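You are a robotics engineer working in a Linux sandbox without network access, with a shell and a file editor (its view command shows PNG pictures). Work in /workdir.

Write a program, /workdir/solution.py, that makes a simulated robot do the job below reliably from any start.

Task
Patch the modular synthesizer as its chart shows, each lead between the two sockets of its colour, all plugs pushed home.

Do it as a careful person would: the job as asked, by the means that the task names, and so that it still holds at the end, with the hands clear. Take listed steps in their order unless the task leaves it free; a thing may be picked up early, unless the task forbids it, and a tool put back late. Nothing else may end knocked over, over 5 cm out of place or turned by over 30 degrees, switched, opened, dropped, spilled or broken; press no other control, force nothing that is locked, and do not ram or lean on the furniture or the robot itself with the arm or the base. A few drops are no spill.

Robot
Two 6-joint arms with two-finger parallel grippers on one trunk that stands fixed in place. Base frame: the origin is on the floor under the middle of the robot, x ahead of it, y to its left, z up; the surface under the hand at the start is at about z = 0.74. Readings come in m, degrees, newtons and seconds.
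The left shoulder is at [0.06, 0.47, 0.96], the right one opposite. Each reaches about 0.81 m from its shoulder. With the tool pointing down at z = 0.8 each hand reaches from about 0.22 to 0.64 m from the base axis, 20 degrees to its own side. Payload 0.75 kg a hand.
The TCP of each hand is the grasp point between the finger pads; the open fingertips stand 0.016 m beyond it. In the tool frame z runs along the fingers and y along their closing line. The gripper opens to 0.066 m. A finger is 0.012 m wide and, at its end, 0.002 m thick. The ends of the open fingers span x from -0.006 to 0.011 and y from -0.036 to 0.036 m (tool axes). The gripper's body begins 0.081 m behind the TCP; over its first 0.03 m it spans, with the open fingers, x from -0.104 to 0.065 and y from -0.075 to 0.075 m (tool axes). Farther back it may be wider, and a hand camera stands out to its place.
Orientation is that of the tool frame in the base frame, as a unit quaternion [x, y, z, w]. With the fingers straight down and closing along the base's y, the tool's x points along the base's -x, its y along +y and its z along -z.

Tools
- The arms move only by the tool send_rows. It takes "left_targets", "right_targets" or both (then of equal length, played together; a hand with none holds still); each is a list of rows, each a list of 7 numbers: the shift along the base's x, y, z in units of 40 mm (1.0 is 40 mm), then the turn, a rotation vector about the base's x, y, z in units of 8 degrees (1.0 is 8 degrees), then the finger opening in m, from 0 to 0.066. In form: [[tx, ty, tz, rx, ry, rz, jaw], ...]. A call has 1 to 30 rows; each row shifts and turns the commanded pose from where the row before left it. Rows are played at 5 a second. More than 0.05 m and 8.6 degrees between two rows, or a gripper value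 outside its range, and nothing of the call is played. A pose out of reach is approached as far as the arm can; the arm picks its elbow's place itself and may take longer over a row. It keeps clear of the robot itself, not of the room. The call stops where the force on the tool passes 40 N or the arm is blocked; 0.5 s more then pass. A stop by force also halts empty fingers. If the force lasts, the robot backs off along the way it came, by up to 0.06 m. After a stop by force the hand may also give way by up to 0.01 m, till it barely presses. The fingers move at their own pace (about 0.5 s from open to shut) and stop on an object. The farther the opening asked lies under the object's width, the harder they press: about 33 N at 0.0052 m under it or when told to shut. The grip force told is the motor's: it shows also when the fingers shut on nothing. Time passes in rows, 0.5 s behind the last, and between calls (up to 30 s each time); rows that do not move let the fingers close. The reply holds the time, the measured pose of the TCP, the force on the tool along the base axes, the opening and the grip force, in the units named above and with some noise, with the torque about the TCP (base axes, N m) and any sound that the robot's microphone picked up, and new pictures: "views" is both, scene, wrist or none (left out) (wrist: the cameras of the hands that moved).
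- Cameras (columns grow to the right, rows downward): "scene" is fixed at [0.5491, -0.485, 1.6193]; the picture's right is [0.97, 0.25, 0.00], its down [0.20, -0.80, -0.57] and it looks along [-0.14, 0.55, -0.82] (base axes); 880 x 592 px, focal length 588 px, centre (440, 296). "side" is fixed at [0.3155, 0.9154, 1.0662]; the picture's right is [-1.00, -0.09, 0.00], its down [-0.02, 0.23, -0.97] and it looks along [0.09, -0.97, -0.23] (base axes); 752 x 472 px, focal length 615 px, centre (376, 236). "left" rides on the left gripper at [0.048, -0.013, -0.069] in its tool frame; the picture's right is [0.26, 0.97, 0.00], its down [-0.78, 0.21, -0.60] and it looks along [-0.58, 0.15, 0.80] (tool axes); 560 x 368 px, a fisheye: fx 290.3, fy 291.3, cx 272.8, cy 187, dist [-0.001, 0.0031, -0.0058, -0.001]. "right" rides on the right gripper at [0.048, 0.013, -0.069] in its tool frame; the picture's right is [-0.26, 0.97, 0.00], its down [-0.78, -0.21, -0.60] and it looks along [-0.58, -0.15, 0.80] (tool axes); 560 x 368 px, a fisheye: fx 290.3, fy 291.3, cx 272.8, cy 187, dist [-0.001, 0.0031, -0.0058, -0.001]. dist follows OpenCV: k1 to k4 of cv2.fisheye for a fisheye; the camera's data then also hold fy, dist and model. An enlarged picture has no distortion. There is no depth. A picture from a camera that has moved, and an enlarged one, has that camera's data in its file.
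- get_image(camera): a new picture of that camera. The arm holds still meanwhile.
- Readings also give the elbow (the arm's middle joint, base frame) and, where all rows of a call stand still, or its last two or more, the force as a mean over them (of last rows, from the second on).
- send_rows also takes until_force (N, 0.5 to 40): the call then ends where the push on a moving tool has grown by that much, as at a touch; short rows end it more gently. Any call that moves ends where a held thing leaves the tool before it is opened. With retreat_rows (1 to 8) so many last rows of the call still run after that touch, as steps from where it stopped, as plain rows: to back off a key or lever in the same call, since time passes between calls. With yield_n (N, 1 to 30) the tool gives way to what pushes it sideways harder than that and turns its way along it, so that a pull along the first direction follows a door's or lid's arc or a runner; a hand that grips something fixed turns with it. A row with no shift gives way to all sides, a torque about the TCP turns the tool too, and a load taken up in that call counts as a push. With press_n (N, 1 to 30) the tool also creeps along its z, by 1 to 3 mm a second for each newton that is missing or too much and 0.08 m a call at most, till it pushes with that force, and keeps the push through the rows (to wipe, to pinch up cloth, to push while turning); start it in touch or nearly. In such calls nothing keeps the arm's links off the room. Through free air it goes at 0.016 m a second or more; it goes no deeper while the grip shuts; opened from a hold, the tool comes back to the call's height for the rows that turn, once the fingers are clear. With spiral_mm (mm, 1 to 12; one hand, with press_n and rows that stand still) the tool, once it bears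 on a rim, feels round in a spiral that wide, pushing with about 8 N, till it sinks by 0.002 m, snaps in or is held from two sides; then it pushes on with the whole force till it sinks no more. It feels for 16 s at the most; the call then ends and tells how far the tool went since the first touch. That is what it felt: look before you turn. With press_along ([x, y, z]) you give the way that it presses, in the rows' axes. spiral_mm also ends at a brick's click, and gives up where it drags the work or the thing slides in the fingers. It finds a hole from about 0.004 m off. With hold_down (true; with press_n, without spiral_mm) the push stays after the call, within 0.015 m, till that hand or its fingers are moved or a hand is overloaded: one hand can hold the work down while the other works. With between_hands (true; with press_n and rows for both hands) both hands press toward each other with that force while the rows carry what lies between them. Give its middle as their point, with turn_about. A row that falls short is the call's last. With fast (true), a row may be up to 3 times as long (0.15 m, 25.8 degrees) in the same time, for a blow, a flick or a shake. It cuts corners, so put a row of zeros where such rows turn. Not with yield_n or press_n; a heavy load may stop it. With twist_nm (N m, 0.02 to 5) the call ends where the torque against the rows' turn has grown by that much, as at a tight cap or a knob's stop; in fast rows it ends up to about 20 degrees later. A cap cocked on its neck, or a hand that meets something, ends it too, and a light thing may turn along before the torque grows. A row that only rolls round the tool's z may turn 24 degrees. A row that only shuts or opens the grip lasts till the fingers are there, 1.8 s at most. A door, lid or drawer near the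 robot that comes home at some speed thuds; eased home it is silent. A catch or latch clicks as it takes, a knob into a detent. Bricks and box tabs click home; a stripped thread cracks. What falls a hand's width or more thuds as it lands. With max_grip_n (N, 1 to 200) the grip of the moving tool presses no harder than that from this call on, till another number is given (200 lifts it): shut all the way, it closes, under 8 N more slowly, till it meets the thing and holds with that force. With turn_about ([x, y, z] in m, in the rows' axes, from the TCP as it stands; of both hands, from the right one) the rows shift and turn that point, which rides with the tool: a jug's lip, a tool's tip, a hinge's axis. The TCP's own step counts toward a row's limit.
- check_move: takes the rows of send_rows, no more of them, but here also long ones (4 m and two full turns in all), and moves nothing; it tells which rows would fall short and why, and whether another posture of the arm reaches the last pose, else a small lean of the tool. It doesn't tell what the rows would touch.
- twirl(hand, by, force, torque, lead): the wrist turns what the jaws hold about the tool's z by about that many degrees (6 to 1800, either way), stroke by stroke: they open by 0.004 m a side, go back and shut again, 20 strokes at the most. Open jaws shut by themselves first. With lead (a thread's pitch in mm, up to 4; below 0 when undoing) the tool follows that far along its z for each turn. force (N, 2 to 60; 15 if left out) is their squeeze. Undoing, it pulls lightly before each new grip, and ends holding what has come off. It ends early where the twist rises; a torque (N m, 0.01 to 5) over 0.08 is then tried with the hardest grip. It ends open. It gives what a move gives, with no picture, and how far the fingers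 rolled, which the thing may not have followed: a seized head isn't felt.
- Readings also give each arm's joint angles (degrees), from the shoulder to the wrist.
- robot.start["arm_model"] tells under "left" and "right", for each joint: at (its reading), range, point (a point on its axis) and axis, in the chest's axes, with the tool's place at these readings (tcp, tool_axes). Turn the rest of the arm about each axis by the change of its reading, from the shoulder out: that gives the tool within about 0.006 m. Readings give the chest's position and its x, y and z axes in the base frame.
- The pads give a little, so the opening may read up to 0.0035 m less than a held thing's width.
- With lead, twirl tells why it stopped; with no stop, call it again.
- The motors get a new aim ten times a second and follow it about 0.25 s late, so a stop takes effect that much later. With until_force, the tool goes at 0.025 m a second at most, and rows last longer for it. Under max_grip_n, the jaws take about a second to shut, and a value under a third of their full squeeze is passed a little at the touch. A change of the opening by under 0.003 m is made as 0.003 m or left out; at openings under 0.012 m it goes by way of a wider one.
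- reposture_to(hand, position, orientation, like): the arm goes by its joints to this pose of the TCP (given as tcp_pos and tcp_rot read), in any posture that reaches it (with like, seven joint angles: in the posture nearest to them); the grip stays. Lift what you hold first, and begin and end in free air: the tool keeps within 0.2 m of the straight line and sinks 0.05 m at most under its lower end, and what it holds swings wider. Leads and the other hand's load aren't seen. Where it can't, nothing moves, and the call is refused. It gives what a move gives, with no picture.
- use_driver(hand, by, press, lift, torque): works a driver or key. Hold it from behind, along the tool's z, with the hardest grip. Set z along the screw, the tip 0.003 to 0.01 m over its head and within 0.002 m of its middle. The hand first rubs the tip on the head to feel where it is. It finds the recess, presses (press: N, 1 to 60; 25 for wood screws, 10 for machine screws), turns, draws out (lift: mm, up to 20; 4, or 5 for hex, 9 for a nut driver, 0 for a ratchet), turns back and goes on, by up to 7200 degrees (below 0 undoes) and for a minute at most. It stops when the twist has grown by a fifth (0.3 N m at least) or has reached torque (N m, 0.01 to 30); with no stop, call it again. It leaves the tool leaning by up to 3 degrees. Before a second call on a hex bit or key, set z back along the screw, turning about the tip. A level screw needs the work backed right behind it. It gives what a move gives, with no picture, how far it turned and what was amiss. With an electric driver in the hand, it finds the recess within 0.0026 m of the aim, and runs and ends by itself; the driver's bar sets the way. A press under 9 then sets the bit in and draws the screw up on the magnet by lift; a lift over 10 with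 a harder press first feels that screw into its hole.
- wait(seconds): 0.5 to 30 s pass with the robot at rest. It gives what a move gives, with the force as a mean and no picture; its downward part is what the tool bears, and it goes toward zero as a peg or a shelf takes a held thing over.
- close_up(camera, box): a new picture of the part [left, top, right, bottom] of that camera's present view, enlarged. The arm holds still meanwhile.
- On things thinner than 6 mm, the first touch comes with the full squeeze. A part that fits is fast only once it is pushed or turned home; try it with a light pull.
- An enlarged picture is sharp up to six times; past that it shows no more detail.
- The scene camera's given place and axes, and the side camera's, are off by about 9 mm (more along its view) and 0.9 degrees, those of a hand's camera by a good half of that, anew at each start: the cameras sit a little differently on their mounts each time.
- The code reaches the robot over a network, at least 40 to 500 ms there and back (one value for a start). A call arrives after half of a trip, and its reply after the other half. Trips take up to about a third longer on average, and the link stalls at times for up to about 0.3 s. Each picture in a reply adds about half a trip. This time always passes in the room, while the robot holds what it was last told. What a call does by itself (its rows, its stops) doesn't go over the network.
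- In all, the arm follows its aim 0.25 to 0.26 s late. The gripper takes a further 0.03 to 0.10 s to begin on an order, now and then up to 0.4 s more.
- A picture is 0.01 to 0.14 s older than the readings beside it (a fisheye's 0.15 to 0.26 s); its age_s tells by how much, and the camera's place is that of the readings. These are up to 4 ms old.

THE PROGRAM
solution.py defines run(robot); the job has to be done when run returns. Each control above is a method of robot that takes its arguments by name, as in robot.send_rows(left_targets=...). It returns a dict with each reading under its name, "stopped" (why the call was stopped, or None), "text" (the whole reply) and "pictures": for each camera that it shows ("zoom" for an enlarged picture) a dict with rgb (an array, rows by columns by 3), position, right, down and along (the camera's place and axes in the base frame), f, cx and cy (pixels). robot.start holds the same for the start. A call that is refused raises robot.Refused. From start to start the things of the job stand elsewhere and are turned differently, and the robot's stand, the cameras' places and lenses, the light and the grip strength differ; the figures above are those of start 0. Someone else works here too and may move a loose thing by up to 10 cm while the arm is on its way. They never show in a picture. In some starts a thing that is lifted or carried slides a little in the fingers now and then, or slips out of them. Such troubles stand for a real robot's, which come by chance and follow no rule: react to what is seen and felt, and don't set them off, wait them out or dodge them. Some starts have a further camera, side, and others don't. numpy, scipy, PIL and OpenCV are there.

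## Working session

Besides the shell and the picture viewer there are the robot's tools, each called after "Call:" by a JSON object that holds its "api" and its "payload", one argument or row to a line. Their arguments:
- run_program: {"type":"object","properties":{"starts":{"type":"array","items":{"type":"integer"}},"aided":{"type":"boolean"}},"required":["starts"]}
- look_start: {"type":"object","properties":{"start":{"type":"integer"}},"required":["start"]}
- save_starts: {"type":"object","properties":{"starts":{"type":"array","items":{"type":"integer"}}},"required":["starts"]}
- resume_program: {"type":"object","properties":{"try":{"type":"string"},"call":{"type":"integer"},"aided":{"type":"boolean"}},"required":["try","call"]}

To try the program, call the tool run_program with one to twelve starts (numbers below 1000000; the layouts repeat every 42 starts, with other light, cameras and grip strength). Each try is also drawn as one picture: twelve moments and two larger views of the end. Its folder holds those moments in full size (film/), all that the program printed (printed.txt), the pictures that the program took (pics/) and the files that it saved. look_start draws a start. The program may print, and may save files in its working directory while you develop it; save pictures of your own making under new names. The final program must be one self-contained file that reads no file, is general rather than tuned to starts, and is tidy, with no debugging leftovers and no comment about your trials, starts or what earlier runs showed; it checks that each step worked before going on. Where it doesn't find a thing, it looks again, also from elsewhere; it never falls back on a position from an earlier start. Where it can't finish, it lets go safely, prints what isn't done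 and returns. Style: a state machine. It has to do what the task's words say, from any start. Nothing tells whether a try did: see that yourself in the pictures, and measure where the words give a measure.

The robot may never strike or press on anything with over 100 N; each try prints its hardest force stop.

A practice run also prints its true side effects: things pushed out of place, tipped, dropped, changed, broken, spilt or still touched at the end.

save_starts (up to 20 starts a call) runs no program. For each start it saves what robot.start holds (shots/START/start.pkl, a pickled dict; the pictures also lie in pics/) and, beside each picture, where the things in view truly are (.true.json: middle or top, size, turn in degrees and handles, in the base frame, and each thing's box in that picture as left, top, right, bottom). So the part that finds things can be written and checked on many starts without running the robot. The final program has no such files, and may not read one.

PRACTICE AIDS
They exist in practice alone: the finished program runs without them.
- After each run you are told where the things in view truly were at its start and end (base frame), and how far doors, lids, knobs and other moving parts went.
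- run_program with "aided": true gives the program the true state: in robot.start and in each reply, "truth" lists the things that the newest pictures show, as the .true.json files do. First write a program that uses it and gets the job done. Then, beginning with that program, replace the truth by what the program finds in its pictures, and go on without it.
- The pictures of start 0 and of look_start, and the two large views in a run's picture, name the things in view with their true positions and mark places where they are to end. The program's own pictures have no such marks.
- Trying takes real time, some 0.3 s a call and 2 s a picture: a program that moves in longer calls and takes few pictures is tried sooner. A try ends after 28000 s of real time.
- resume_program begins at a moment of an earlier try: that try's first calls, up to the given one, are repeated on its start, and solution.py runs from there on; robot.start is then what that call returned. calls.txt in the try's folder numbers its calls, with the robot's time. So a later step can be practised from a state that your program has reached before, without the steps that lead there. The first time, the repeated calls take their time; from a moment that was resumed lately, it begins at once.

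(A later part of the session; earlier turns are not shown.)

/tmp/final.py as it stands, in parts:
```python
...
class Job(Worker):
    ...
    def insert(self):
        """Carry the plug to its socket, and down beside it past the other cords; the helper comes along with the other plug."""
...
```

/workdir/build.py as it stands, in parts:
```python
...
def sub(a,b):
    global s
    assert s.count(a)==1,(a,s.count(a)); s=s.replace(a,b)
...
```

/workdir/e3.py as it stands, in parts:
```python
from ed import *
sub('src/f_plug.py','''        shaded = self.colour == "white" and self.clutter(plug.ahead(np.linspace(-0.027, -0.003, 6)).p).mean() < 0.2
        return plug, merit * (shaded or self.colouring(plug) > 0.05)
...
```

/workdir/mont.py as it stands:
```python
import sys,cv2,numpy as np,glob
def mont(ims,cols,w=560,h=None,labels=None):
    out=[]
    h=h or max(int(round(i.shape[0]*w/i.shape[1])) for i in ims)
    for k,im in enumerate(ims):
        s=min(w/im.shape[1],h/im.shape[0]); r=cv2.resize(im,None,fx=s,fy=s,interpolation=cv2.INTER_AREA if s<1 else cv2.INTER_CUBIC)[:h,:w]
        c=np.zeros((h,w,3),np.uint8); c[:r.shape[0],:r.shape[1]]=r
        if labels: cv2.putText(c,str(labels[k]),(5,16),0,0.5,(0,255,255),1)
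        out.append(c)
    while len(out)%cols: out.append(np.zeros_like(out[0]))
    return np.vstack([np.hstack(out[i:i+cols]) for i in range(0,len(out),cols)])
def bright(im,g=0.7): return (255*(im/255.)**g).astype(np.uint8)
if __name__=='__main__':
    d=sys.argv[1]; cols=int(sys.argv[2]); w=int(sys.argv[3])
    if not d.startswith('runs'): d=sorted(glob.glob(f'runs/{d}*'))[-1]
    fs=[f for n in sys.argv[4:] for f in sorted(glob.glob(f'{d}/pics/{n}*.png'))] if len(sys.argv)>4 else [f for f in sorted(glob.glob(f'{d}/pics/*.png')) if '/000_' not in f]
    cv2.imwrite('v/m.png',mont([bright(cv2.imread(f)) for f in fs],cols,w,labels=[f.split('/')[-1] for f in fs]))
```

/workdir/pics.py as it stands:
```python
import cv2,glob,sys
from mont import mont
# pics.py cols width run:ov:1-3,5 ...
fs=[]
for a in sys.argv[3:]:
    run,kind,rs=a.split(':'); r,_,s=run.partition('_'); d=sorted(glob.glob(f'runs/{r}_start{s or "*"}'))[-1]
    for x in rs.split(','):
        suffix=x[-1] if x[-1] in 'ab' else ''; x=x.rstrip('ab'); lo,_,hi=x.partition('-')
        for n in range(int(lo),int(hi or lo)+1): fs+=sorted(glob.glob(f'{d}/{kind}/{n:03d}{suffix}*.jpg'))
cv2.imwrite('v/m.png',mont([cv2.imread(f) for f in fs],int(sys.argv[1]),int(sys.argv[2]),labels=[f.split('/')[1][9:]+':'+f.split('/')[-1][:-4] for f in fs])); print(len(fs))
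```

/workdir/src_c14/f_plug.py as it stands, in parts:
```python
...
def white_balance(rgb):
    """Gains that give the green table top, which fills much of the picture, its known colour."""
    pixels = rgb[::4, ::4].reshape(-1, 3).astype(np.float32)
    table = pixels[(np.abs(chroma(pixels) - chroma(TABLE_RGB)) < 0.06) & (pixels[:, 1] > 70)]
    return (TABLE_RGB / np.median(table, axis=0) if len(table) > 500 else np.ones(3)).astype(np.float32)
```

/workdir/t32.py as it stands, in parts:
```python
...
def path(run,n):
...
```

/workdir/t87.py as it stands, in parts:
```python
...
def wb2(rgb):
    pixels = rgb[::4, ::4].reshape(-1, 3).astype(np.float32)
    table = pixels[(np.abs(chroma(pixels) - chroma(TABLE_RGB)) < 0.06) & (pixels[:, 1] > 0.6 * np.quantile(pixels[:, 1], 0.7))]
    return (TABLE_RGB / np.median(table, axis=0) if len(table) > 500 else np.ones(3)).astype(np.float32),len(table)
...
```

```bash
cd /workdir; python3 - <<'EOF'
from ed import *
sub('src/f_plug.py',"(pixels[:, 1] > 70)]","(pixels[:, 1] > 0.6 * np.quantile(pixels[:, 1], 0.7))]")
EOF
python3 build.py /tmp/final.py && python3 -c "
import sys; sys.path.insert(0,'/tmp'); import final; print('ok')"; cp stub.py solution.py; cat solution.py; rm -rf src_c15; cp -r src src_c15
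```

```text
2191 lines, longest 149
ok
import sys; sys.path.insert(0,'/workdir')
from devlog import *
def run(robot): main(robot,peek=('push_home',),stop=lambda j,n:j.setbacks>11)
```

Call:
{"api": "run_program", "payload": {
  "starts": [88,89,90,91,92,93,94,95,96,106,108,111]
}}

```text
start 88: the program ran to its end; ended at 1710 s after 826 calls; force stops 0; side effects: none; picture: runs/046_start88/film.png
truly, at the start (base frame, m): red synthesizer lead middle [0.375, 0.313, 0.743]; red synthesizer plug middle [0.333, 0.22, 0.747], turned 23.0 degrees; red synthesizer plug middle [0.372, 0.211, 0.747], turned 139.0 degrees; yellow synthesizer lead middle [0.454, -0.293, 0.743]; yellow synthesizer plug middle [0.414, -0.199, 0.747], turned 138.0 degrees; yellow synthesizer plug middle [0.453, -0.191, 0.747], turned 67.0 degrees; blue synthesizer lead middle [0.424, 0.401, 0.743]; blue synthesizer plug middle [0.437, 0.3, 0.747], turned 54.0 degrees; blue synthesizer plug middle [0.475, 0.313, 0.747], turned 171.0 degrees; white synthesizer lead middle [0.535, -0.234, 0.743]; white synthesizer plug middle [0.499, -0.139, 0.747], turned 136.0 degrees; white synthesizer plug middle [0.539, -0.132, 0.747], turned 65.0 degrees; purple synthesizer lead middle [0.528, 0.384, 0.743]; purple synthesizer plug middle [0.53, 0.282, 0.747], turned 48.0 degrees; purple synthesizer plug middle [0.569, 0.291, 0.747], turned 165.0 degrees; orange synthesizer lead middle [0.686, -0.243, 0.743]
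truly, at the end (base frame, m): red synthesizer lead middle [0.528, 0.146, 0.918]; red synthesizer plug middle [0.556, 0.18, 0.822], turned 31.0 degrees; red synthesizer plug middle [0.501, 0.129, 0.821], turned 35.0 degrees; yellow synthesizer lead middle [0.457, 0.156, 0.903]; yellow synthesizer plug middle [0.504, 0.183, 0.821], turned -115.0 degrees; yellow synthesizer plug middle [0.449, 0.132, 0.821], turned 87.0 degrees; blue synthesizer lead middle [0.45, 0.135, 0.915]; blue synthesizer plug middle [0.446, 0.078, 0.821], turned 134.0 degrees; blue synthesizer plug middle [0.452, 0.186, 0.821], turned 45.0 degrees; white synthesizer lead middle [0.512, 0.071, 0.858]; white synthesizer plug middle [0.553, 0.126, 0.821], turned 65.0 degrees; white synthesizer plug middle [0.495, 0.021, 0.821], turned 107.0 degrees; purple synthesizer lead middle [0.493, 0.019, 0.868]; purple synthesizer plug middle [0.443, 0.024, 0.821], turned 17.0 degrees; purple synthesizer plug middle [0.55, 0.072, 0.821], turned 83.0 degrees; orange synthesizer lead middle [0.467, 0.014, 0.91]
push_home: the plug has not snapped home
All leads are patched.
seated 14 setbacks 1

start 89: the program ran to its end; ended at 2137 s after 885 calls; force stops 1, the hardest at 40 N; side effects: sy pink b is still touched; picture: runs/046_start89/film.png
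truly, at the start (base frame, m): red synthesizer lead middle [0.361, 0.267, 0.745]; red synthesizer plug middle [0.308, 0.179, 0.747], turned 159.0 degrees; red synthesizer plug middle [0.346, 0.166, 0.747], turned 160.0 degrees; yellow synthesizer lead middle [0.308, -0.398, 0.743]; yellow synthesizer plug middle [0.325, -0.297, 0.747], turned 105.0 degrees; yellow synthesizer plug middle [0.362, -0.311, 0.747], turned 35.0 degrees; blue synthesizer lead middle [0.407, 0.244, 0.745]; blue synthesizer plug middle [0.399, 0.142, 0.747], turned 3.0 degrees; blue synthesizer plug middle [0.438, 0.147, 0.747], turned 7.0 degrees; white synthesizer lead middle [0.487, -0.409, 0.743]; white synthesizer plug middle [0.455, -0.312, 0.747], turned 133.0 degrees; white synthesizer plug middle [0.495, -0.307, 0.747], turned 62.0 degrees; purple synthesizer lead middle [0.535, 0.24, 0.745]; purple synthesizer plug middle [0.497, 0.144, 0.747], turned 169.0 degrees; purple synthesizer plug middle [0.534, 0.139, 0.747], turned 170.0 degrees; orange synthesizer lead middle [0.618, -0.405, 0.743]
truly, at the end (base frame, m): red synthesizer lead middle [0.493, -0.004, 0.913]; red synthesizer plug middle [0.51, 0.039, 0.821], turned 64.0 degrees; red synthesizer plug middle [0.456, -0.012, 0.821], turned 19.0 degrees; yellow synthesizer lead middle [0.426, -0.003, 0.908]; yellow synthesizer plug middle [0.458, 0.041, 0.821], turned 11.0 degrees; yellow synthesizer plug middle [0.404, -0.011, 0.821], turned 153.0 degrees; blue synthesizer lead middle [0.389, -0.008, 0.905]; blue synthesizer plug middle [0.402, -0.065, 0.821], turned -85.0 degrees; blue synthesizer plug middle [0.406, 0.043, 0.821], turned -91.0 degrees; white synthesizer lead middle [0.458, -0.055, 0.854]; white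 synthesizer plug middle [0.452, -0.121, 0.821], turned 166.0 degrees; white synthesizer plug middle [0.508, -0.015, 0.821], turned 76.0 degrees; purple synthesizer lead middle [0.457, -0.106, 0.905]; purple synthesizer plug middle [0.4, -0.118, 0.821], turned 94.0 degrees; purple synthesizer plug middle [0.506, -0.069, 0.821], turned 109.0 degrees; orange synthesizer lead middle [0.451, -0.127, 0.907]
pick: the left hand does not get at the pin
hand_over: stopped in row 1 (right hand): the force on the tool passed its limit at 40 N
find_hole: another cord lies under the plug
catch: the hanging plug cannot be seen
catch: the plug does not hang where it can be caught
catch: the hanging plug cannot be seen
catch: the hanging plug cannot be seen
catch: the plug does not hang where it can be caught
catch: the hanging plug cannot be seen
catch: the hanging plug cannot be seen
catch: the plug does not hang where it can be caught
catch: the hanging plug cannot be seen
seated 12 setbacks 12

start 90: the program ran to its end; ended at 1438 s after 790 calls; force stops 0; side effects: none; picture: runs/046_start90/film.png
truly, at the start (base frame, m): red synthesizer lead middle [0.332, 0.232, 0.745]; red synthesizer plug middle [0.251, 0.172, 0.747], turned 139.0 degrees; red synthesizer plug middle [0.28, 0.142, 0.747], turned 138.0 degrees; yellow synthesizer lead middle [0.3, -0.403, 0.743]; yellow synthesizer plug middle [0.291, -0.302, 0.747], turned 120.0 degrees; yellow synthesizer plug middle [0.33, -0.306, 0.747], turned 49.0 degrees; blue synthesizer lead middle [0.349, 0.255, 0.745]; blue synthesizer plug middle [0.366, 0.15, 0.747], turned 1.0 degrees; blue synthesizer plug middle [0.407, 0.174, 0.747], turned 23.0 degrees; white synthesizer lead middle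 [0.426, -0.411, 0.743]; white synthesizer plug middle [0.409, -0.311, 0.747], turned 124.0 degrees; white synthesizer plug middle [0.449, -0.312, 0.747], turned 53.0 degrees; purple synthesizer lead middle [0.473, 0.245, 0.743]; purple synthesizer plug middle [0.442, 0.148, 0.747], turned 29.0 degrees; purple synthesizer plug middle [0.481, 0.143, 0.747], turned 146.0 degrees; orange synthesizer lead middle [0.525, -0.421, 0.743]
truly, at the end (base frame, m): red synthesizer lead middle [0.407, 0.0, 0.909]; red synthesizer plug middle [0.359, -0.015, 0.821], turned 109.0 degrees; red synthesizer plug middle [0.412, 0.038, 0.821], turned -1.0 degrees; yellow synthesizer lead middle [0.348, -0.007, 0.909]; yellow synthesizer plug middle [0.36, 0.039, 0.821], turned 28.0 degrees; yellow synthesizer plug middle [0.307, -0.013, 0.821], turned 99.0 degrees; blue synthesizer lead middle [0.314, -0.012, 0.914]; blue synthesizer plug middle [0.308, 0.041, 0.821], turned -122.0 degrees; blue synthesizer plug middle [0.306, -0.067, 0.822], turned -53.0 degrees; white synthesizer lead middle [0.37, -0.049, 0.864]; white synthesizer plug middle [0.411, -0.016, 0.821], turned -116.0 degrees; white synthesizer plug middle [0.356, -0.122, 0.821], turned 75.0 degrees; purple synthesizer lead middle [0.35, -0.086, 0.881]; purple synthesizer plug middle [0.304, -0.121, 0.821], turned -7.0 degrees; purple synthesizer plug middle [0.41, -0.07, 0.821], turned 138.0 degrees; orange synthesizer lead middle [0.318, -0.121, 0.909]
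All leads are patched.
seated 14 setbacks 0

start 91: the program ran to its end; ended at 1491 s after 773 calls; force stops 0; side effects: none; picture: runs/046_start91/film.png
truly, at the start (base frame, m): red synthesizer lead middle [0.257, 0.303, 0.743]; red synthesizer plug middle [0.298, 0.21, 0.747], turned -146.0 degrees; red synthesizer plug middle [0.33, 0.233, 0.747], turned -146.0 degrees; yellow synthesizer lead middle [0.287, -0.292, 0.743]; yellow synthesizer plug middle [0.284, -0.19, 0.747], turned 117.0 degrees; yellow synthesizer plug middle [0.324, -0.197, 0.747], turned 46.0 degrees; blue synthesizer lead middle [0.411, 0.344, 0.743]; blue synthesizer plug middle [0.391, 0.244, 0.747], turned 35.0 degrees; blue synthesizer plug middle [0.431, 0.244, 0.747], turned 152.0 degrees; white synthesizer lead middle [0.461, -0.301, 0.743]; white synthesizer plug middle [0.427, -0.205, 0.747], turned 134.0 degrees; white synthesizer plug middle [0.467, -0.199, 0.747], turned 64.0 degrees; purple synthesizer lead middle [0.498, 0.37, 0.743]; purple synthesizer plug middle [0.478, 0.27, 0.747], turned 36.0 degrees; purple synthesizer plug middle [0.518, 0.27, 0.747], turned 153.0 degrees; orange synthesizer lead middle [0.529, -0.32, 0.743]
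truly, at the end (base frame, m): red synthesizer lead middle [0.528, 0.068, 0.877]; red synthesizer plug middle [0.497, 0.081, 0.821], turned 41.0 degrees; red synthesizer plug middle [0.556, 0.127, 0.821], turned 72.0 degrees; yellow synthesizer lead middle [0.474, 0.105, 0.919]; yellow synthesizer plug middle [0.504, 0.134, 0.821], turned -117.0 degrees; yellow synthesizer plug middle [0.445, 0.087, 0.821], turned 60.0 degrees; blue synthesizer lead middle [0.449, 0.097, 0.912]; blue synthesizer plug middle [0.438, 0.034, 0.821], turned 161.0 degrees; blue synthesizer plug middle [0.452, 0.141, 0.821], turned 1.0 degrees; white synthesizer lead middle [0.509, 0.024, 0.917]; white synthesizer plug middle [0.548, 0.073, 0.821], turned -178.0 degrees; white synthesizer plug middle [0.483, -0.026, 0.821], turned 139.0 degrees; purple synthesizer lead middle [0.483, -0.002, 0.917]; purple synthesizer plug middle [0.541, 0.02, 0.821], turned 137.0 degrees; purple synthesizer plug middle [0.431, -0.02, 0.821], turned 9.0 degrees; orange synthesizer lead middle [0.447, -0.018, 0.916]
All leads are patched.
seated 14 setbacks 0

start 92: the program ran to its end; ended at 1561 s after 843 calls; force stops 1, the hardest at 40 N; side effects: none; picture: runs/046_start92/film.png
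truly, at the start (base frame, m): red synthesizer lead middle [0.259, 0.141, 0.743]; red synthesizer plug middle [0.249, 0.04, 0.747], turned 41.0 degrees; red synthesizer plug middle [0.289, 0.044, 0.747], turned 158.0 degrees; yellow synthesizer lead middle [0.346, -0.435, 0.743]; yellow synthesizer plug middle [0.297, -0.346, 0.747], turned 144.0 degrees; yellow synthesizer plug middle [0.335, -0.334, 0.747], turned 73.0 degrees; blue synthesizer lead middle [0.334, 0.257, 0.743]; blue synthesizer plug middle [0.316, 0.156, 0.747], turned 37.0 degrees; blue synthesizer plug middle [0.356, 0.157, 0.747], turned 154.0 degrees; white synthesizer lead middle [0.429, -0.405, 0.743]; white synthesizer plug middle [0.403, -0.306, 0.747], turned 130.0 degrees; white synthesizer plug middle [0.442, -0.304, 0.747], turned 59.0 degrees; purple synthesizer lead middle [0.482, 0.248, 0.743]; purple synthesizer plug middle [0.433, 0.158, 0.747], turned 18.0 degrees; purple synthesizer plug middle [0.471, 0.146, 0.747], turned 135.0 degrees; orange synthesizer lead middle [0.49, -0.39, 0.743]
truly, at the end (base frame, m): red synthesizer lead middle [0.402, -0.002, 0.872]; red synthesizer plug middle [0.457, 0.035, 0.821], turned -28.0 degrees; red synthesizer plug middle [0.41, -0.023, 0.821], turned 132.0 degrees; yellow synthesizer lead middle [0.368, 0.007, 0.918]; yellow synthesizer plug middle [0.406, 0.031, 0.821], turned -121.0 degrees; yellow synthesizer plug middle [0.358, -0.027, 0.821], turned 72.0 degrees; blue synthesizer lead middle [0.35, -0.03, 0.917]; blue synthesizer plug middle [0.354, 0.027, 0.821], turned -166.0 degrees; blue synthesizer plug middle [0.362, -0.081, 0.821], turned 138.0 degrees; white synthesizer lead middle [0.454, -0.079, 0.915]; white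 synthesizer plug middle [0.419, -0.131, 0.821], turned 17.0 degrees; white synthesizer plug middle [0.462, -0.019, 0.821], turned 3.0 degrees; purple synthesizer lead middle [0.425, -0.128, 0.885]; purple synthesizer plug middle [0.367, -0.135, 0.822], turned 101.0 degrees; purple synthesizer plug middle [0.466, -0.073, 0.821], turned 83.0 degrees; orange synthesizer lead middle [0.397, -0.132, 0.916]
pick: stopped in row 3 (left hand): the force on the tool passed its limit at 40 N
All leads are patched.
seated 14 setbacks 1

start 93: the program ran to its end; ended at 1642 s after 776 calls; force stops 0; side effects: none; picture: runs/046_start93/film.png
truly, at the start (base frame, m): red synthesizer lead middle [0.3, 0.334, 0.743]; red synthesizer plug middle [0.271, 0.236, 0.747], turned 30.0 degrees; red synthesizer plug middle [0.311, 0.233, 0.747], turned 147.0 degrees; yellow synthesizer lead middle [0.228, -0.339, 0.743]; yellow synthesizer plug middle [0.236, -0.237, 0.747], turned 76.0 degrees; yellow synthesizer plug middle [0.274, -0.248, 0.747], turned 28.0 degrees; blue synthesizer lead middle [0.392, 0.29, 0.743]; blue synthesizer plug middle [0.358, 0.194, 0.747], turned 27.0 degrees; blue synthesizer plug middle [0.397, 0.188, 0.747], turned 144.0 degrees; white synthesizer lead middle [0.356, -0.361, 0.743]; white synthesizer plug middle [0.38, -0.262, 0.747], turned 102.0 degrees; white synthesizer plug middle [0.416, -0.279, 0.747], turned 31.0 degrees; purple synthesizer lead middle [0.457, 0.285, 0.743]; purple synthesizer plug middle [0.437, 0.185, 0.747], turned 23.0 degrees; purple synthesizer plug middle [0.477, 0.185, 0.747], turned 156.0 degrees; orange synthesizer lead middle [0.551, -0.362, 0.743]
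truly, at the end (base frame, m): red synthesizer lead middle [0.416, 0.052, 0.916]; red synthesizer plug middle [0.382, 0.029, 0.821], turned 90.0 degrees; red synthesizer plug middle [0.43, 0.087, 0.821], turned 9.0 degrees; yellow synthesizer lead middle [0.352, 0.037, 0.908]; yellow synthesizer plug middle [0.378, 0.083, 0.821], turned 18.0 degrees; yellow synthesizer plug middle [0.33, 0.026, 0.821], turned 84.0 degrees; blue synthesizer lead middle [0.351, 0.028, 0.908]; blue synthesizer plug middle [0.334, -0.028, 0.821], turned 136.0 degrees; blue synthesizer plug middle [0.326, 0.08, 0.822], turned 65.0 degrees; white synthesizer lead middle [0.389, -0.011, 0.88]; white synthesizer plug middle [0.434, 0.033, 0.821], turned -120.0 degrees; white synthesizer plug middle [0.389, -0.079, 0.821], turned 43.0 degrees; purple synthesizer lead middle [0.397, -0.078, 0.896]; purple synthesizer plug middle [0.337, -0.082, 0.821], turned 107.0 degrees; purple synthesizer plug middle [0.437, -0.021, 0.821], turned 127.0 degrees; orange synthesizer lead middle [0.355, -0.076, 0.912]
All leads are patched.
seated 14 setbacks 0

start 94: the program ran to its end; ended at 1587 s after 885 calls; force stops 3, the hardest at 42 N; side effects: none; picture: runs/046_start94/film.png
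truly, at the start (base frame, m): red synthesizer lead middle [0.279, 0.272, 0.743]; red synthesizer plug middle [0.286, 0.17, 0.747], turned 50.0 degrees; red synthesizer plug middle [0.324, 0.18, 0.747], turned 167.0 degrees; yellow synthesizer lead middle [0.33, -0.381, 0.743]; yellow synthesizer plug middle [0.33, -0.279, 0.747], turned 115.0 degrees; yellow synthesizer plug middle [0.37, -0.287, 0.747], turned 44.0 degrees; blue synthesizer lead middle [0.388, 0.299, 0.743]; blue synthesizer plug middle [0.394, 0.197, 0.747], turned 50.0 degrees; blue synthesizer plug middle [0.432, 0.207, 0.747], turned 167.0 degrees; white synthesizer lead middle [0.446, -0.371, 0.743]; white synthesizer plug middle [0.426, -0.271, 0.747], turned 30.0 degrees; white synthesizer plug middle [0.466, -0.271, 0.747], turned 15.0 degrees; purple synthesizer lead middle [0.485, 0.299, 0.743]; purple synthesizer plug middle [0.495, 0.198, 0.747], turned 52.0 degrees; purple synthesizer plug middle [0.533, 0.209, 0.747], turned 169.0 degrees; orange synthesizer lead middle [0.515, -0.371, 0.743]
truly, at the end (base frame, m): red synthesizer lead middle [0.433, 0.026, 0.849]; red synthesizer plug middle [0.423, 0.008, 0.821], turned 52.0 degrees; red synthesizer plug middle [0.475, 0.062, 0.821], turned 60.0 degrees; yellow synthesizer lead middle [0.398, 0.017, 0.909]; yellow synthesizer plug middle [0.423, 0.062, 0.821], turned 28.0 degrees; yellow synthesizer plug middle [0.371, 0.008, 0.821], turned 97.0 degrees; blue synthesizer lead middle [0.348, 0.011, 0.867]; blue synthesizer plug middle [0.371, -0.046, 0.821], turned 99.0 degrees; blue synthesizer plug middle [0.371, 0.062, 0.821], turned 11.0 degrees; white synthesizer lead middle [0.469, -0.035, 0.846]; white synthesizer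 plug middle [0.475, 0.008, 0.821], turned -117.0 degrees; white synthesizer plug middle [0.423, -0.1, 0.821], turned 113.0 degrees; purple synthesizer lead middle [0.437, -0.068, 0.855]; purple synthesizer plug middle [0.475, -0.046, 0.821], turned -175.0 degrees; purple synthesizer plug middle [0.371, -0.1, 0.821], turned 120.0 degrees; orange synthesizer lead middle [0.392, -0.079, 0.89]
push_home: the plug has not snapped home
regrip: stopped in row 6 (left hand): the force on the tool passed its limit at 40 N
regrip: the left hand missed the barrel
push_home: the plug has not snapped home
All leads are patched.
seated 14 setbacks 4

start 95: the program ran to its end; ended at 1390 s after 771 calls; force stops 0; side effects: none; picture: runs/046_start95/film.png
truly, at the start (base frame, m): red synthesizer lead middle [0.335, 0.351, 0.745]; red synthesizer plug middle [0.267, 0.271, 0.747], turned 149.0 degrees; red synthesizer plug middle [0.305, 0.256, 0.747], turned 156.0 degrees; yellow synthesizer lead middle [0.32, -0.324, 0.743]; yellow synthesizer plug middle [0.296, -0.225, 0.747], turned 129.0 degrees; yellow synthesizer plug middle [0.336, -0.223, 0.747], turned 58.0 degrees; blue synthesizer lead middle [0.384, 0.36, 0.745]; blue synthesizer plug middle [0.365, 0.262, 0.747], turned 0.0 degrees; blue synthesizer plug middle [0.399, 0.258, 0.747], turned -1.0 degrees; white synthesizer lead middle [0.415, -0.345, 0.743]; white synthesizer plug middle [0.405, -0.243, 0.747], turned 121.0 degrees; white synthesizer plug middle [0.445, -0.247, 0.747], turned 50.0 degrees; purple synthesizer lead middle [0.469, 0.339, 0.743]; purple synthesizer plug middle [0.452, 0.239, 0.747], turned 37.0 degrees; purple synthesizer plug middle [0.492, 0.24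, 0.747], turned 154.0 degrees; orange synthesizer lead middle [0.514, -0.31, 0.743]
truly, at the end (base frame, m): red synthesizer lead middle [0.404, 0.096, 0.916]; red synthesizer plug middle [0.422, 0.131, 0.821], turned 98.0 degrees; red synthesizer plug middle [0.365, 0.082, 0.821], turned -8.0 degrees; yellow synthesizer lead middle [0.359, 0.083, 0.902]; yellow synthesizer plug middle [0.37, 0.136, 0.821], turned -41.0 degrees; yellow synthesizer plug middle [0.314, 0.087, 0.821], turned 173.0 degrees; blue synthesizer lead middle [0.331, 0.096, 0.904]; blue synthesizer plug middle [0.309, 0.033, 0.821], turned 167.0 degrees; blue synthesizer plug middle [0.318, 0.141, 0.822], turned -42.0 degrees; white synthesizer lead middle [0.376, 0.045, 0.89]; white synthesizer plug middle [0.417, 0.078, 0.821], turned -128.0 degrees; white synthesizer plug middle [0.356, -0.025, 0.821], turned 51.0 degrees; purple synthesizer lead middle [0.36, 0.022, 0.884]; purple synthesizer plug middle [0.304, -0.021, 0.821], turned -3.0 degrees; purple synthesizer plug middle [0.412, 0.024, 0.821], turned 81.0 degrees; orange synthesizer lead middle [0.337, -0.013, 0.892]
All leads are patched.
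seated 14 setbacks 0

start 96: the program ran to its end; ended at 1580 s after 829 calls; force stops 0; side effects: none; picture: runs/046_start96/film.png
truly, at the start (base frame, m): red synthesizer lead middle [0.275, 0.294, 0.743]; red synthesizer plug middle [0.286, 0.193, 0.747], turned 115.0 degrees; red synthesizer plug middle [0.324, 0.205, 0.747], turned 176.0 degrees; yellow synthesizer lead middle [0.335, -0.245, 0.743]; yellow synthesizer plug middle [0.316, -0.144, 0.747], turned 126.0 degrees; yellow synthesizer plug middle [0.356, -0.145, 0.747], turned 55.0 degrees; blue synthesizer lead middle [0.408, 0.339, 0.743]; blue synthesizer plug middle [0.393, 0.238, 0.747], turned 38.0 degrees; blue synthesizer plug middle [0.433, 0.24, 0.747], turned 155.0 degrees; white synthesizer lead middle [0.426, -0.314, 0.743]; white synthesizer plug middle [0.417, -0.212, 0.747], turned 120.0 degrees; white synthesizer plug middle [0.456, -0.217, 0.747], turned 49.0 degrees; purple synthesizer lead middle [0.488, 0.318, 0.743]; purple synthesizer plug middle [0.477, 0.216, 0.747], turned 40.0 degrees; purple synthesizer plug middle [0.517, 0.22, 0.747], turned 157.0 degrees; orange synthesizer lead middle [0.546, -0.342, 0.743]
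truly, at the end (base frame, m): red synthesizer lead middle [0.498, 0.089, 0.919]; red synthesizer plug middle [0.526, 0.115, 0.821], turned 84.0 degrees; red synthesizer plug middle [0.472, 0.064, 0.821], turned 0.0 degrees; yellow synthesizer lead middle [0.455, 0.11, 0.879]; yellow synthesizer plug middle [0.474, 0.118, 0.821], turned 82.0 degrees; yellow synthesizer plug middle [0.42, 0.066, 0.821], turned 81.0 degrees; blue synthesizer lead middle [0.435, 0.071, 0.913]; blue synthesizer plug middle [0.418, 0.012, 0.821], turned 138.0 degrees; blue synthesizer plug middle [0.422, 0.12, 0.821], turned 3.0 degrees; white synthesizer lead middle [0.47, 0.013, 0.867]; white synthesizer plug middle [0.524, 0.061, 0.821], turned 47.0 degrees; white synthesizer plug middle [0.468, -0.044, 0.821], turned 106.0 degrees; purple synthesizer lead middle [0.476, -0.053, 0.88]; purple synthesizer plug middle [0.416, -0.042, 0.821], turned -12.0 degrees; purple synthesizer plug middle [0.522, 0.007, 0.821], turned 130.0 degrees; orange synthesizer lead middle [0.464, -0.056, 0.905]
All leads are patched.
seated 14 setbacks 0

start 106: the program ran to its end; ended at 1701 s after 848 calls; force stops 0; side effects: none; picture: runs/046_start106/film.png
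truly, at the start (base frame, m): red synthesizer lead middle [0.345, 0.121, 0.743]; red synthesizer plug middle [0.29, 0.036, 0.747], turned -9.0 degrees; red synthesizer plug middle [0.326, 0.019, 0.747], turned 143.0 degrees; yellow synthesizer lead middle [0.312, -0.396, 0.743]; yellow synthesizer plug middle [0.355, -0.304, 0.747], turned 90.0 degrees; yellow synthesizer plug middle [0.387, -0.328, 0.747], turned 19.0 degrees; blue synthesizer lead middle [0.447, 0.232, 0.743]; blue synthesizer plug middle [0.385, 0.15, 0.747], turned -14.0 degrees; blue synthesizer plug middle [0.421, 0.133, 0.747], turned 109.0 degrees; white synthesizer lead middle [0.469, -0.427, 0.743]; white synthesizer plug middle [0.456, -0.326, 0.747], turned 122.0 degrees; white synthesizer plug middle [0.496, -0.329, 0.747], turned 51.0 degrees; purple synthesizer lead middle [0.512, 0.245, 0.743]; purple synthesizer plug middle [0.493, 0.145, 0.747], turned 73.0 degrees; purple synthesizer plug middle [0.533, 0.145, 0.747], turned 162.0 degrees; orange synthesizer lead middle [0.595, -0.434, 0.743]
truly, at the end (base frame, m): red synthesizer lead middle [0.52, 0.002, 0.894]; red synthesizer plug middle [0.463, -0.014, 0.821], turned -176.0 degrees; red synthesizer plug middle [0.513, 0.041, 0.821], turned 179.0 degrees; yellow synthesizer lead middle [0.472, 0.019, 0.857]; yellow synthesizer plug middle [0.411, -0.015, 0.821], turned 62.0 degrees; yellow synthesizer plug middle [0.461, 0.04, 0.821], turned -72.0 degrees; blue synthesizer lead middle [0.43, -0.01, 0.911]; blue synthesizer plug middle [0.411, -0.068, 0.821], turned 130.0 degrees; blue synthesizer plug middle [0.409, 0.04, 0.821], turned -32.0 degrees; white synthesizer lead middle [0.485, -0.045, 0.896]; white synthesizer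 plug middle [0.465, -0.122, 0.821], turned 179.0 degrees; white synthesizer plug middle [0.514, -0.013, 0.821], turned 19.0 degrees; purple synthesizer lead middle [0.476, -0.106, 0.866]; purple synthesizer plug middle [0.412, -0.123, 0.821], turned 151.0 degrees; purple synthesizer plug middle [0.516, -0.067, 0.821], turned 143.0 degrees; orange synthesizer lead middle [0.454, -0.127, 0.91]
catch: the left hand does not get at the barrel
catch: the left hand does not get at the barrel
All leads are patched.
seated 14 setbacks 2

start 108: the program ran to its end; ended at 1728 s after 821 calls; force stops 0; side effects: none; picture: runs/046_start108/film.png
truly, at the start (base frame, m): red synthesizer lead middle [0.322, 0.31, 0.743]; red synthesizer plug middle [0.281, 0.217, 0.747], turned 23.0 degrees; red synthesizer plug middle [0.32, 0.209, 0.747], turned 140.0 degrees; yellow synthesizer lead middle [0.362, -0.391, 0.743]; yellow synthesizer plug middle [0.342, -0.291, 0.747], turned 125.0 degrees; yellow synthesizer plug middle [0.382, -0.291, 0.747], turned 56.0 degrees; blue synthesizer lead middle [0.395, 0.308, 0.743]; blue synthesizer plug middle [0.395, 0.206, 0.747], turned 47.0 degrees; blue synthesizer plug middle [0.434, 0.214, 0.747], turned 164.0 degrees; white synthesizer lead middle [0.433, -0.392, 0.743]; white synthesizer plug middle [0.421, -0.291, 0.747], turned 122.0 degrees; white synthesizer plug middle [0.461, -0.294, 0.747], turned 51.0 degrees; purple synthesizer lead middle [0.49, 0.331, 0.743]; purple synthesizer plug middle [0.48, 0.229, 0.747], turned 41.0 degrees; purple synthesizer plug middle [0.52, 0.233, 0.747], turned 158.0 degrees; orange synthesizer lead middle [0.58, -0.385, 0.743]
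truly, at the end (base frame, m): red synthesizer lead middle [0.462, 0.05, 0.916]; red synthesizer plug middle [0.442, 0.014, 0.821], turned 121.0 degrees; red synthesizer plug middle [0.49, 0.072, 0.821], turned -9.0 degrees; yellow synthesizer lead middle [0.394, 0.048, 0.893]; yellow synthesizer plug middle [0.438, 0.068, 0.821], turned -118.0 degrees; yellow synthesizer plug middle [0.39, 0.01, 0.821], turned 72.0 degrees; blue synthesizer lead middle [0.411, 0.018, 0.856]; blue synthesizer plug middle [0.394, -0.044, 0.821], turned 177.0 degrees; blue synthesizer plug middle [0.386, 0.064, 0.821], turned -151.0 degrees; white synthesizer lead middle [0.489, -0.056, 0.859]; white synthesizer plug middle [0.494, 0.018, 0.821], turned 37.0 degrees; white synthesizer plug middle [0.451, -0.094, 0.821], turned 172.0 degrees; purple synthesizer lead middle [0.449, -0.106, 0.857]; purple synthesizer plug middle [0.498, -0.036, 0.821], turned 102.0 degrees; purple synthesizer plug middle [0.399, -0.098, 0.821], turned 6.0 degrees; orange synthesizer lead middle [0.443, -0.108, 0.906]
All leads are patched.
seated 14 setbacks 0

start 111: the program ran to its end; ended at 1574 s after 834 calls; force stops 0; side effects: none; picture: runs/046_start111/film.png
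truly, at the start (base frame, m): red synthesizer lead middle [0.222, 0.298, 0.743]; red synthesizer plug middle [0.188, 0.201, 0.747], turned 28.0 degrees; red synthesizer plug middle [0.228, 0.196, 0.747], turned 145.0 degrees; yellow synthesizer lead middle [0.257, -0.351, 0.743]; yellow synthesizer plug middle [0.234, -0.252, 0.747], turned 128.0 degrees; yellow synthesizer plug middle [0.274, -0.251, 0.747], turned 57.0 degrees; blue synthesizer lead middle [0.317, 0.288, 0.743]; blue synthesizer plug middle [0.298, 0.187, 0.747], turned 36.0 degrees; blue synthesizer plug middle [0.338, 0.188, 0.747], turned 153.0 degrees; white synthesizer lead middle [0.385, -0.385, 0.743]; white synthesizer plug middle [0.345, -0.29, 0.747], turned 137.0 degrees; white synthesizer plug middle [0.385, -0.283, 0.747], turned 67.0 degrees; purple synthesizer lead middle [0.404, 0.307, 0.743]; purple synthesizer plug middle [0.382, 0.207, 0.747], turned 35.0 degrees; purple synthesizer plug middle [0.422, 0.206, 0.747], turned 151.0 degrees; orange synthesizer lead middle [0.45, -0.341, 0.743]
truly, at the end (base frame, m): red synthesizer lead middle [0.435, 0.04, 0.903]; red synthesizer plug middle [0.432, 0.085, 0.821], turned 132.0 degrees; red synthesizer plug middle [0.376, 0.035, 0.821], turned 103.0 degrees; yellow synthesizer lead middle [0.383, 0.045, 0.902]; yellow synthesizer plug middle [0.324, 0.039, 0.821], turned 59.0 degrees; yellow synthesizer plug middle [0.38, 0.089, 0.821], turned 13.0 degrees; blue synthesizer lead middle [0.352, 0.051, 0.891]; blue synthesizer plug middle [0.32, -0.015, 0.821], turned -164.0 degrees; blue synthesizer plug middle [0.328, 0.093, 0.821], turned 10.0 degrees; white synthesizer lead middle [0.381, 0.004, 0.851]; white synthesizer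 plug middle [0.428, 0.031, 0.821], turned -136.0 degrees; white synthesizer plug middle [0.368, -0.073, 0.821], turned 80.0 degrees; purple synthesizer lead middle [0.384, -0.068, 0.872]; purple synthesizer plug middle [0.424, -0.022, 0.821], turned 60.0 degrees; purple synthesizer plug middle [0.317, -0.069, 0.822], turned 1.0 degrees; orange synthesizer lead middle [0.352, -0.092, 0.864]
hand_over: stopped in row 4 (left hand): the arm was blocked (hand on the other arm); the commanded pose is now the measured one
All leads are patched.
seated 14 setbacks 1
```

```bash
cd /workdir; grep -n "pick pink" runs/046_start89/notes.txt; awk '/^[0-9]+ pick pink/{f=1} f' runs/046_start89/notes.txt | cut -c1-150 | head -120
```

```text
154:248 pick pink t=574 real=1236
493:754 pick pink t=0 real=3955
527:813 pick pink t=1905 real=4224
558:865 pick pink t=2081 real=4477
248 pick pink t=574 real=1236
    85 lying
    86 lying [543 178 744 16.2 69.2] [544 193 744 1.4 67.8]
    87 lying [542 194 745 1.9 77.7] [541 178 746 13.2 70.0]
    87 pick left pin 0.0 inserter right ((3, 0), (4, 1))
    88 take 55.0 [-0.5 -4.0 -49.0] 0.95
    89 take 20.0 [1.1 -1.3 -20.5] 0.96
    90 take 0.0 [-3.2 -3.1 -8.8] 0.97
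    91 take 0.0 [-2.8 -2.1 -5.9] 1.02
    92 take 0.0 [-2.8 -2.0 -5.9] 0.96
!! 267 pick: the left hand does not get at the pin
269 recover pink t=620 real=1315
    93 climb 0 [2.7 -1.8 8.9]
    93 climb 0 [1.5 -1.1 5.6]
276 pick orange t=634 real=1330
    94 lying [550 -318 746 114 77.7] [588 -301 746 114 71.0]
    94 pick right barrel 0.0 inserter right ((2, 1), (4, 2))
    95 take 55.0 [-3.4 -1.4 -44.4] 0.97
    96 take 20.0 [2.4 -1.8 -20.0] 0.92
    97 take 0.0 [-0.48 -0.01 -0.86] 0.92
    97 width 12.3
    98 held right [23.5 -0.1 10.1] 89.9 0.78 12.3
290 hand_back orange t=669 real=1388
    99 held right [23.5 -0.1 10.2] 89.8 0.79 12.3
    99 pass 0.0 [359 135 1114] [-0.98 0.07 0.16]
   100 seen off by [0.7 1.5 -4.8] -0.8
   101 take 20.0 [2.3 -0.6 -21.2] 0.87
   102 take 0.0 [0.00 1.09 -0.90] 0.89
   102 width 4.9
   103 held left [-14.7 0.3 12.0] 97.3 0.36 4.9
302 catch orange t=698 real=1462
   103 catch 0.0 [303 37.5 1303] [384 26.6 987] 40.8 30.0
   104 hanging off by [14.2 -1.6 12.5] [-0.08 -0.06 -1.00] 1.07
   104 side 1.0 18
   105 watch [0.00 0.00 0.00] 1.12
   106 watch [0.46 0.49 -0.02] 1.11
   107 watch [0.41 0.58 -0.23] 1.12
   108 take 0.0 [3.0 -3.5 1.2] 1.03
   109 take 0.0 [0.2 2.0 1.6] 1.00
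   109 width 12.6
   110 held right [13.3 -0.2 25.4] 27.5 0.51 12.6
319 insert orange t=749 real=1571
   110 insert (2, 1) 0.0 heading -30.5 [105 193 142] aside [-17.0 17.0 0.0]
   111 held right [13.5 -0.2 25.6] 29.1 0.51 12.6
323 find_hole orange t=765 real=1608
   112 held right [13.4 -0.3 26.0] 29.3 0.56 12.6
   112 tip [0.6 -0.4 11.6] rings 1.6 panel [0.2 -0.7 2.9]
   113 held right [13.2 -0.4 26.5] 29.7 0.59 12.6
   113 tip [-2.4 1.5 9.6] rings 1.8 panel [0.4 -1.3 3.0]
   114 held right [13.3 -0.4 26.5] 29.7 0.55 12.6
   114 tip [-0.7 0.1 -2.6] rings 1.4 panel [0.2 -0.5 3.3]
   115 held right [13.3 -0.4 26.1] 29.4 0.54 12.6
   115 tip [-0.6 0.2 -6.8] rings 1.6 panel [0.3 -0.9 3.5]
   116 held right [13.4 -0.4 26.1] 29.3 0.50 12.6
   116 tip [-0.5 0.4 -11.7] rings 1.6 panel [0.5 -0.7 3.6]
   117 cord at pin 0.07
334 push_home orange t=778 real=1663
   117 push 17 [-1.06 -0.14 0.35] 1
344 hand_over orange t=796 real=1713
   119 held left [-14.7 0.3 12.0] 97.5 0.35 4.9
   119 pass 0.0 [320 29.1 990] [-0.48 0.79 -0.38]
   120 seen off by [-1.8 -0.5 -1.9] -0.7
   121 take 20.0 [-1.4 -1.7 -17.4] 0.87
   122 take 0.0 [0.5 -1.2 2.8] 0.83
   123 take 0.0 [-2.1 0.1 0.3] 0.81
   124 take 0.0 [1.09 -0.23 0.85] 0.83
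   124 width 12.6
   125 held right [9.6 -0.2 23.8] 21.0 0.71 12.6
359 insert orange t=824 real=1773
   125 insert (4, 2) 0.0 heading 21.4 [-137 268 254] aside [0.00 0.00 0.00]
   126 held right [9.7 -0.2 23.9] 22.0 0.33 12.6
364 find_hole orange t=845 real=1819
   127 held right [9.6 -0.2 23.8] 21.5 0.35 12.6
   127 tip [-1.8 -0.7 14.9] rings 0.7 panel [1.3 1.1 3.5]
   128 held right [9.6 -0.2 23.9] 21.6 0.37 12.6
   128 tip [-0.8 -1.1 8.1] rings 0.5 panel [0.6 0.8 4.4]
   129 held right [9.6 -0.2 23.9] 21.7 0.36 12.6
   129 tip [-0.0 -0.1 -3.0] rings 0.0 panel [0.6 0.8 4.4]
   130 held right [9.3 -0.2 23.8] 20.4 0.30 12.6
   130 tip [1.3 0.4 -8.3] rings 0.0 panel [0.6 0.8 4.4]
   131 held right [9.3 -0.2 23.8] 20.7 0.34 12.6
   131 tip [1.1 0.6 -14.6] rings 0.0 panel [0.6 0.8 4.4]
   132 cord at pin 0.01
375 push_home orange t=857 real=1855
   132 push 17 [0.3 -0.2 9.5] 0
   132 push 20 [0.31 -0.06 0.98] 0
   132 push 23 [0.4 -0.1 -2.6] 1
387 pick red t=885 real=1903
   134 lying [339 162 747 -108 80.3] [302 176 747 -109 76.1]
   134 pick left barrel 0.0 inserter left ((0, 0), (1, 1))
   135 take 55.0 [-1.2 0.6 -53.5] 1.01
   136 take 20.0 [1.2 -2.3 -18.0] 0.99
   137 take 0.0 [0.4 -1.7 0.1] 0.95
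   137 width 12.6
   138 held left [-16.9 0.3 8.7] -97.0 0.76 12.6
401 hand_back red t=920 real=1965
   139 held left [-16.9 0.2 8.7] -96.6 0.77 12.6
   139 pass 0.0 [310 7.8 1296] [-0.61 0.20 0.76]
   140 seen off by [-1.1 -4.6 -2.3] 1.1
   141 take 20.0 [6.0 1.9 -16.2] 0.71
   142 take 0.0 [2.1 2.6 1.1] 0.67
   143 take 0.0 [-0.56 0.12 0.43] 0.79
   143 width 4.9
   144 held right [21.7 -0.1 12.8] -104.0 0.95 4.9
415 catch red t=952 real=2029
   144 catch 0.0 [313 48.9 1309] [377 37.0 965] -37.4 30.0
   145 hanging off by [-3.2 -8.2 -1.9] [-0.10 -0.00 -0.99] 1.08
   145 side -1.0 18
   146 watch [0.00 0.00 0.00] 1.08
   147 watch [0.04 -0.54 0.37] 1.16
   148 watch [0.07 -0.76 0.53] 1.16
   149 take 0.0 [0.75 0.24 1.00] 1.04
   149 width 12.3
   150 held left [13.9 0.6 23.2] 30.5 0.77 12.3
430 insert red t=1004 real=2132
   150 insert (0, 0) 0.0 heading -39.6 [97.4 -79.1 278] aside [0.00 0.00 0.00]
   151 held left [13.9 0.6 23.2] 30.6 0.75 12.3
433 find_hole red t=1017 real=2163
   152 held left [13.9 0.6 23.3] 30.8 0.76 12.3
   152 tip [1.3 -0.3 16.4] rings 1.2 panel [-2.1 0.2 1.3]
```

```bash
cd /workdir; sed -n '493,600p' runs/046_start89/notes.txt | cut -c1-150; ls runs/046_start89/pk | tail -30 | tr '\n' ' '
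```

```text
754 pick pink t=0 real=3955
   277 lying
   278 lying [359 86.0 745 74.1 65.6] [337 -70.7 745 -73.9 57.9]
   279 lying [358 87.4 745 79.1 64.6]
   279 pick left pin 0.6 inserter right ((3, 0), (4, 1))
   280 take 55.0 [-0.6 -0.8 -52.1] 0.79
   281 take 20.0 [0.7 -1.8 -19.5] 1.07
   282 take 0.0 [2.5 -0.1 -0.2] 0.99
   283 take 0.0 [2.8 0.2 -0.2] 0.97
   284 take 0.0 [2.9 0.3 0.1] 0.97
   284 width 4.9
   285 held left [-16.8 0.4 15.7] 100.4 0.31 4.9
777 catch pink t=1771 real=4014
   285 catch 0.0 [374 21.3 1341] [338 -73.2 1064] 99.9 30.0
   287 hanging off by [38.2 -61.1 -20.8] [0.01 -0.18 -0.98] 0.00
!! 782 catch: the hanging plug cannot be seen
784 recover pink t=0 real=4052
784 catch pink t=0 real=4052
   288 catch 0.0 [350 -103 1354] [305 -179 1043] 76.6 30.0
   290 hanging off by [18.1 55.1 156] [-0.15 0.13 -0.98] 0.52
   292 hanging off by [-17.9 -69.5 72.2] [-0.24 -0.15 -0.96] 1.00
!! 792 catch: the plug does not hang where it can be caught
794 recover pink t=0 real=4113
794 catch pink t=0 real=4113
   293 catch 0.0 [321 159 1326] [302 66.4 1025] 84.9 37
   295 hanging off by [-12.2 -52.7 26.0] [-0.12 -0.02 -0.99] 0.00
!! 798 catch: the hanging plug cannot be seen
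800 recover pink t=0 real=4149
800 catch pink t=0 real=4149
   296 catch 0.0 [345 34.9 1339] [300 -42.0 1028] 61.6 41
   298 hanging off by [2.7 -14.0 49.2] [-0.01 0.51 -0.86] 0.00
!! 804 catch: the hanging plug cannot be seen
806 recover pink t=0 real=4185
806 lay_down pink t=0 real=4185
813 pick pink t=1905 real=4224
   300 lying [407 197 747 151 82.9] [541 147 745 17.0 76.8]
   300 pick left pin 0.0 inserter right ((3, 0), (4, 1))
   301 take 55.0 [-0.4 0.0 -46.8] 1.04
   302 take 20.0 [0.7 2.0 -19.7] 1.00
   303 take 0.0 [-0.41 -0.28 -0.63] 1.11
   303 width 4.9
   304 held left [21.4 0.3 8.8] -82.3 0.89 4.9
826 catch pink t=1936 real=4259
   304 catch 0.0 [387 -39.6 1356] [301 -74.8 1052] 79.8 30.0
   306 hanging off by [-12.2 3.3 160] [-0.02 -0.16 -0.99] 0.79
   308 hanging off by [-2.1 -3.9 83.7] [-0.02 -0.09 -1.00] 1.01
!! 835 catch: the plug does not hang where it can be caught
837 recover pink t=0 real=4338
837 catch pink t=0 real=4338
   309 catch 0.0 [377 0.7 1352] [300 -26.6 1028] 108.6 30.0
   311 hanging off by [-27.0 -18.6 -34.1] [-0.42 -0.13 -0.90] 0.00
!! 841 catch: the hanging plug cannot be seen
843 recover pink t=0 real=4373
843 catch pink t=0 real=4373
   312 catch 0.0 [358 103 1359] [304 85.5 1012] 80.3 37
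   314 hanging off by [-4.5 46.3 8.8] [0.26 0.16 -0.95] 0.00
!! 847 catch: the hanging plug cannot be seen
849 recover pink t=0 real=4401
849 catch pink t=0 real=4401
   315 catch 0.0 [398 -83.9 1311] [302 -114 1039] 55.5 41
   317 hanging off by [12.1 -2.0 155] [-0.10 -0.12 -0.99] 1.19
   318 hanging off by [5.4 1.0 77.6] [-0.08 -0.14 -0.99] 1.06
!! 856 catch: the plug does not hang where it can be caught
858 recover pink t=2047 real=4441
858 lay_down pink t=2047 real=4441
865 pick pink t=2081 real=4477
   320 lying [431 278 744 5.4 88.9] [370 202 745 -54.8 79.9]
   320 pick left pin 0.0 inserter right ((3, 0), (4, 1))
   321 take 55.0 [-0.8 -3.3 -48.5] 1.11
   322 take 20.0 [0.1 0.5 -20.0] 1.14
   323 take 0.0 [1.7 0.1 0.1] 1.17
   323 width 4.9
   324 held left [19.5 0.4 10.9] -81.5 0.91 4.9
878 catch pink t=2111 real=4508
   324 catch 0.1 [357 6.1 1367] [300 -9.1 1024] 90.2 30.0
   326 hanging off by [-25.3 0.8 149] [0.20 0.17 -0.96] 0.27
!! 883 catch: the hanging plug cannot be seen
885 recover pink t=0 real=4544
189a.jpg 189b.jpg 201a.jpg 201b.jpg 227a.jpg 227b.jpg 233a.jpg 233b.jpg 245a.jpg 245b.jpg 252a.jpg 252b.jpg 288a.jpg 288b.jpg 293a.jpg 293b.jpg 296a.jpg 296b.jpg 299a.jpg 299b.jpg 309a.jpg 309b.jpg 312a.jpg 312b.jpg 315a.jpg 315b.jpg 319a.jpg 319b.jpg 327a.jpg 327b.jpg 
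```

```bash
cd /workdir; python3 pics.py 4 400 046_89:ov:86,87,92,278,279,284,290,292,300,306,317,320; cp v/m.png v/m1.png; python3 pics.py 4 400 046_89:pk:93,288,293,309,319,327
```

```text
12
12
```

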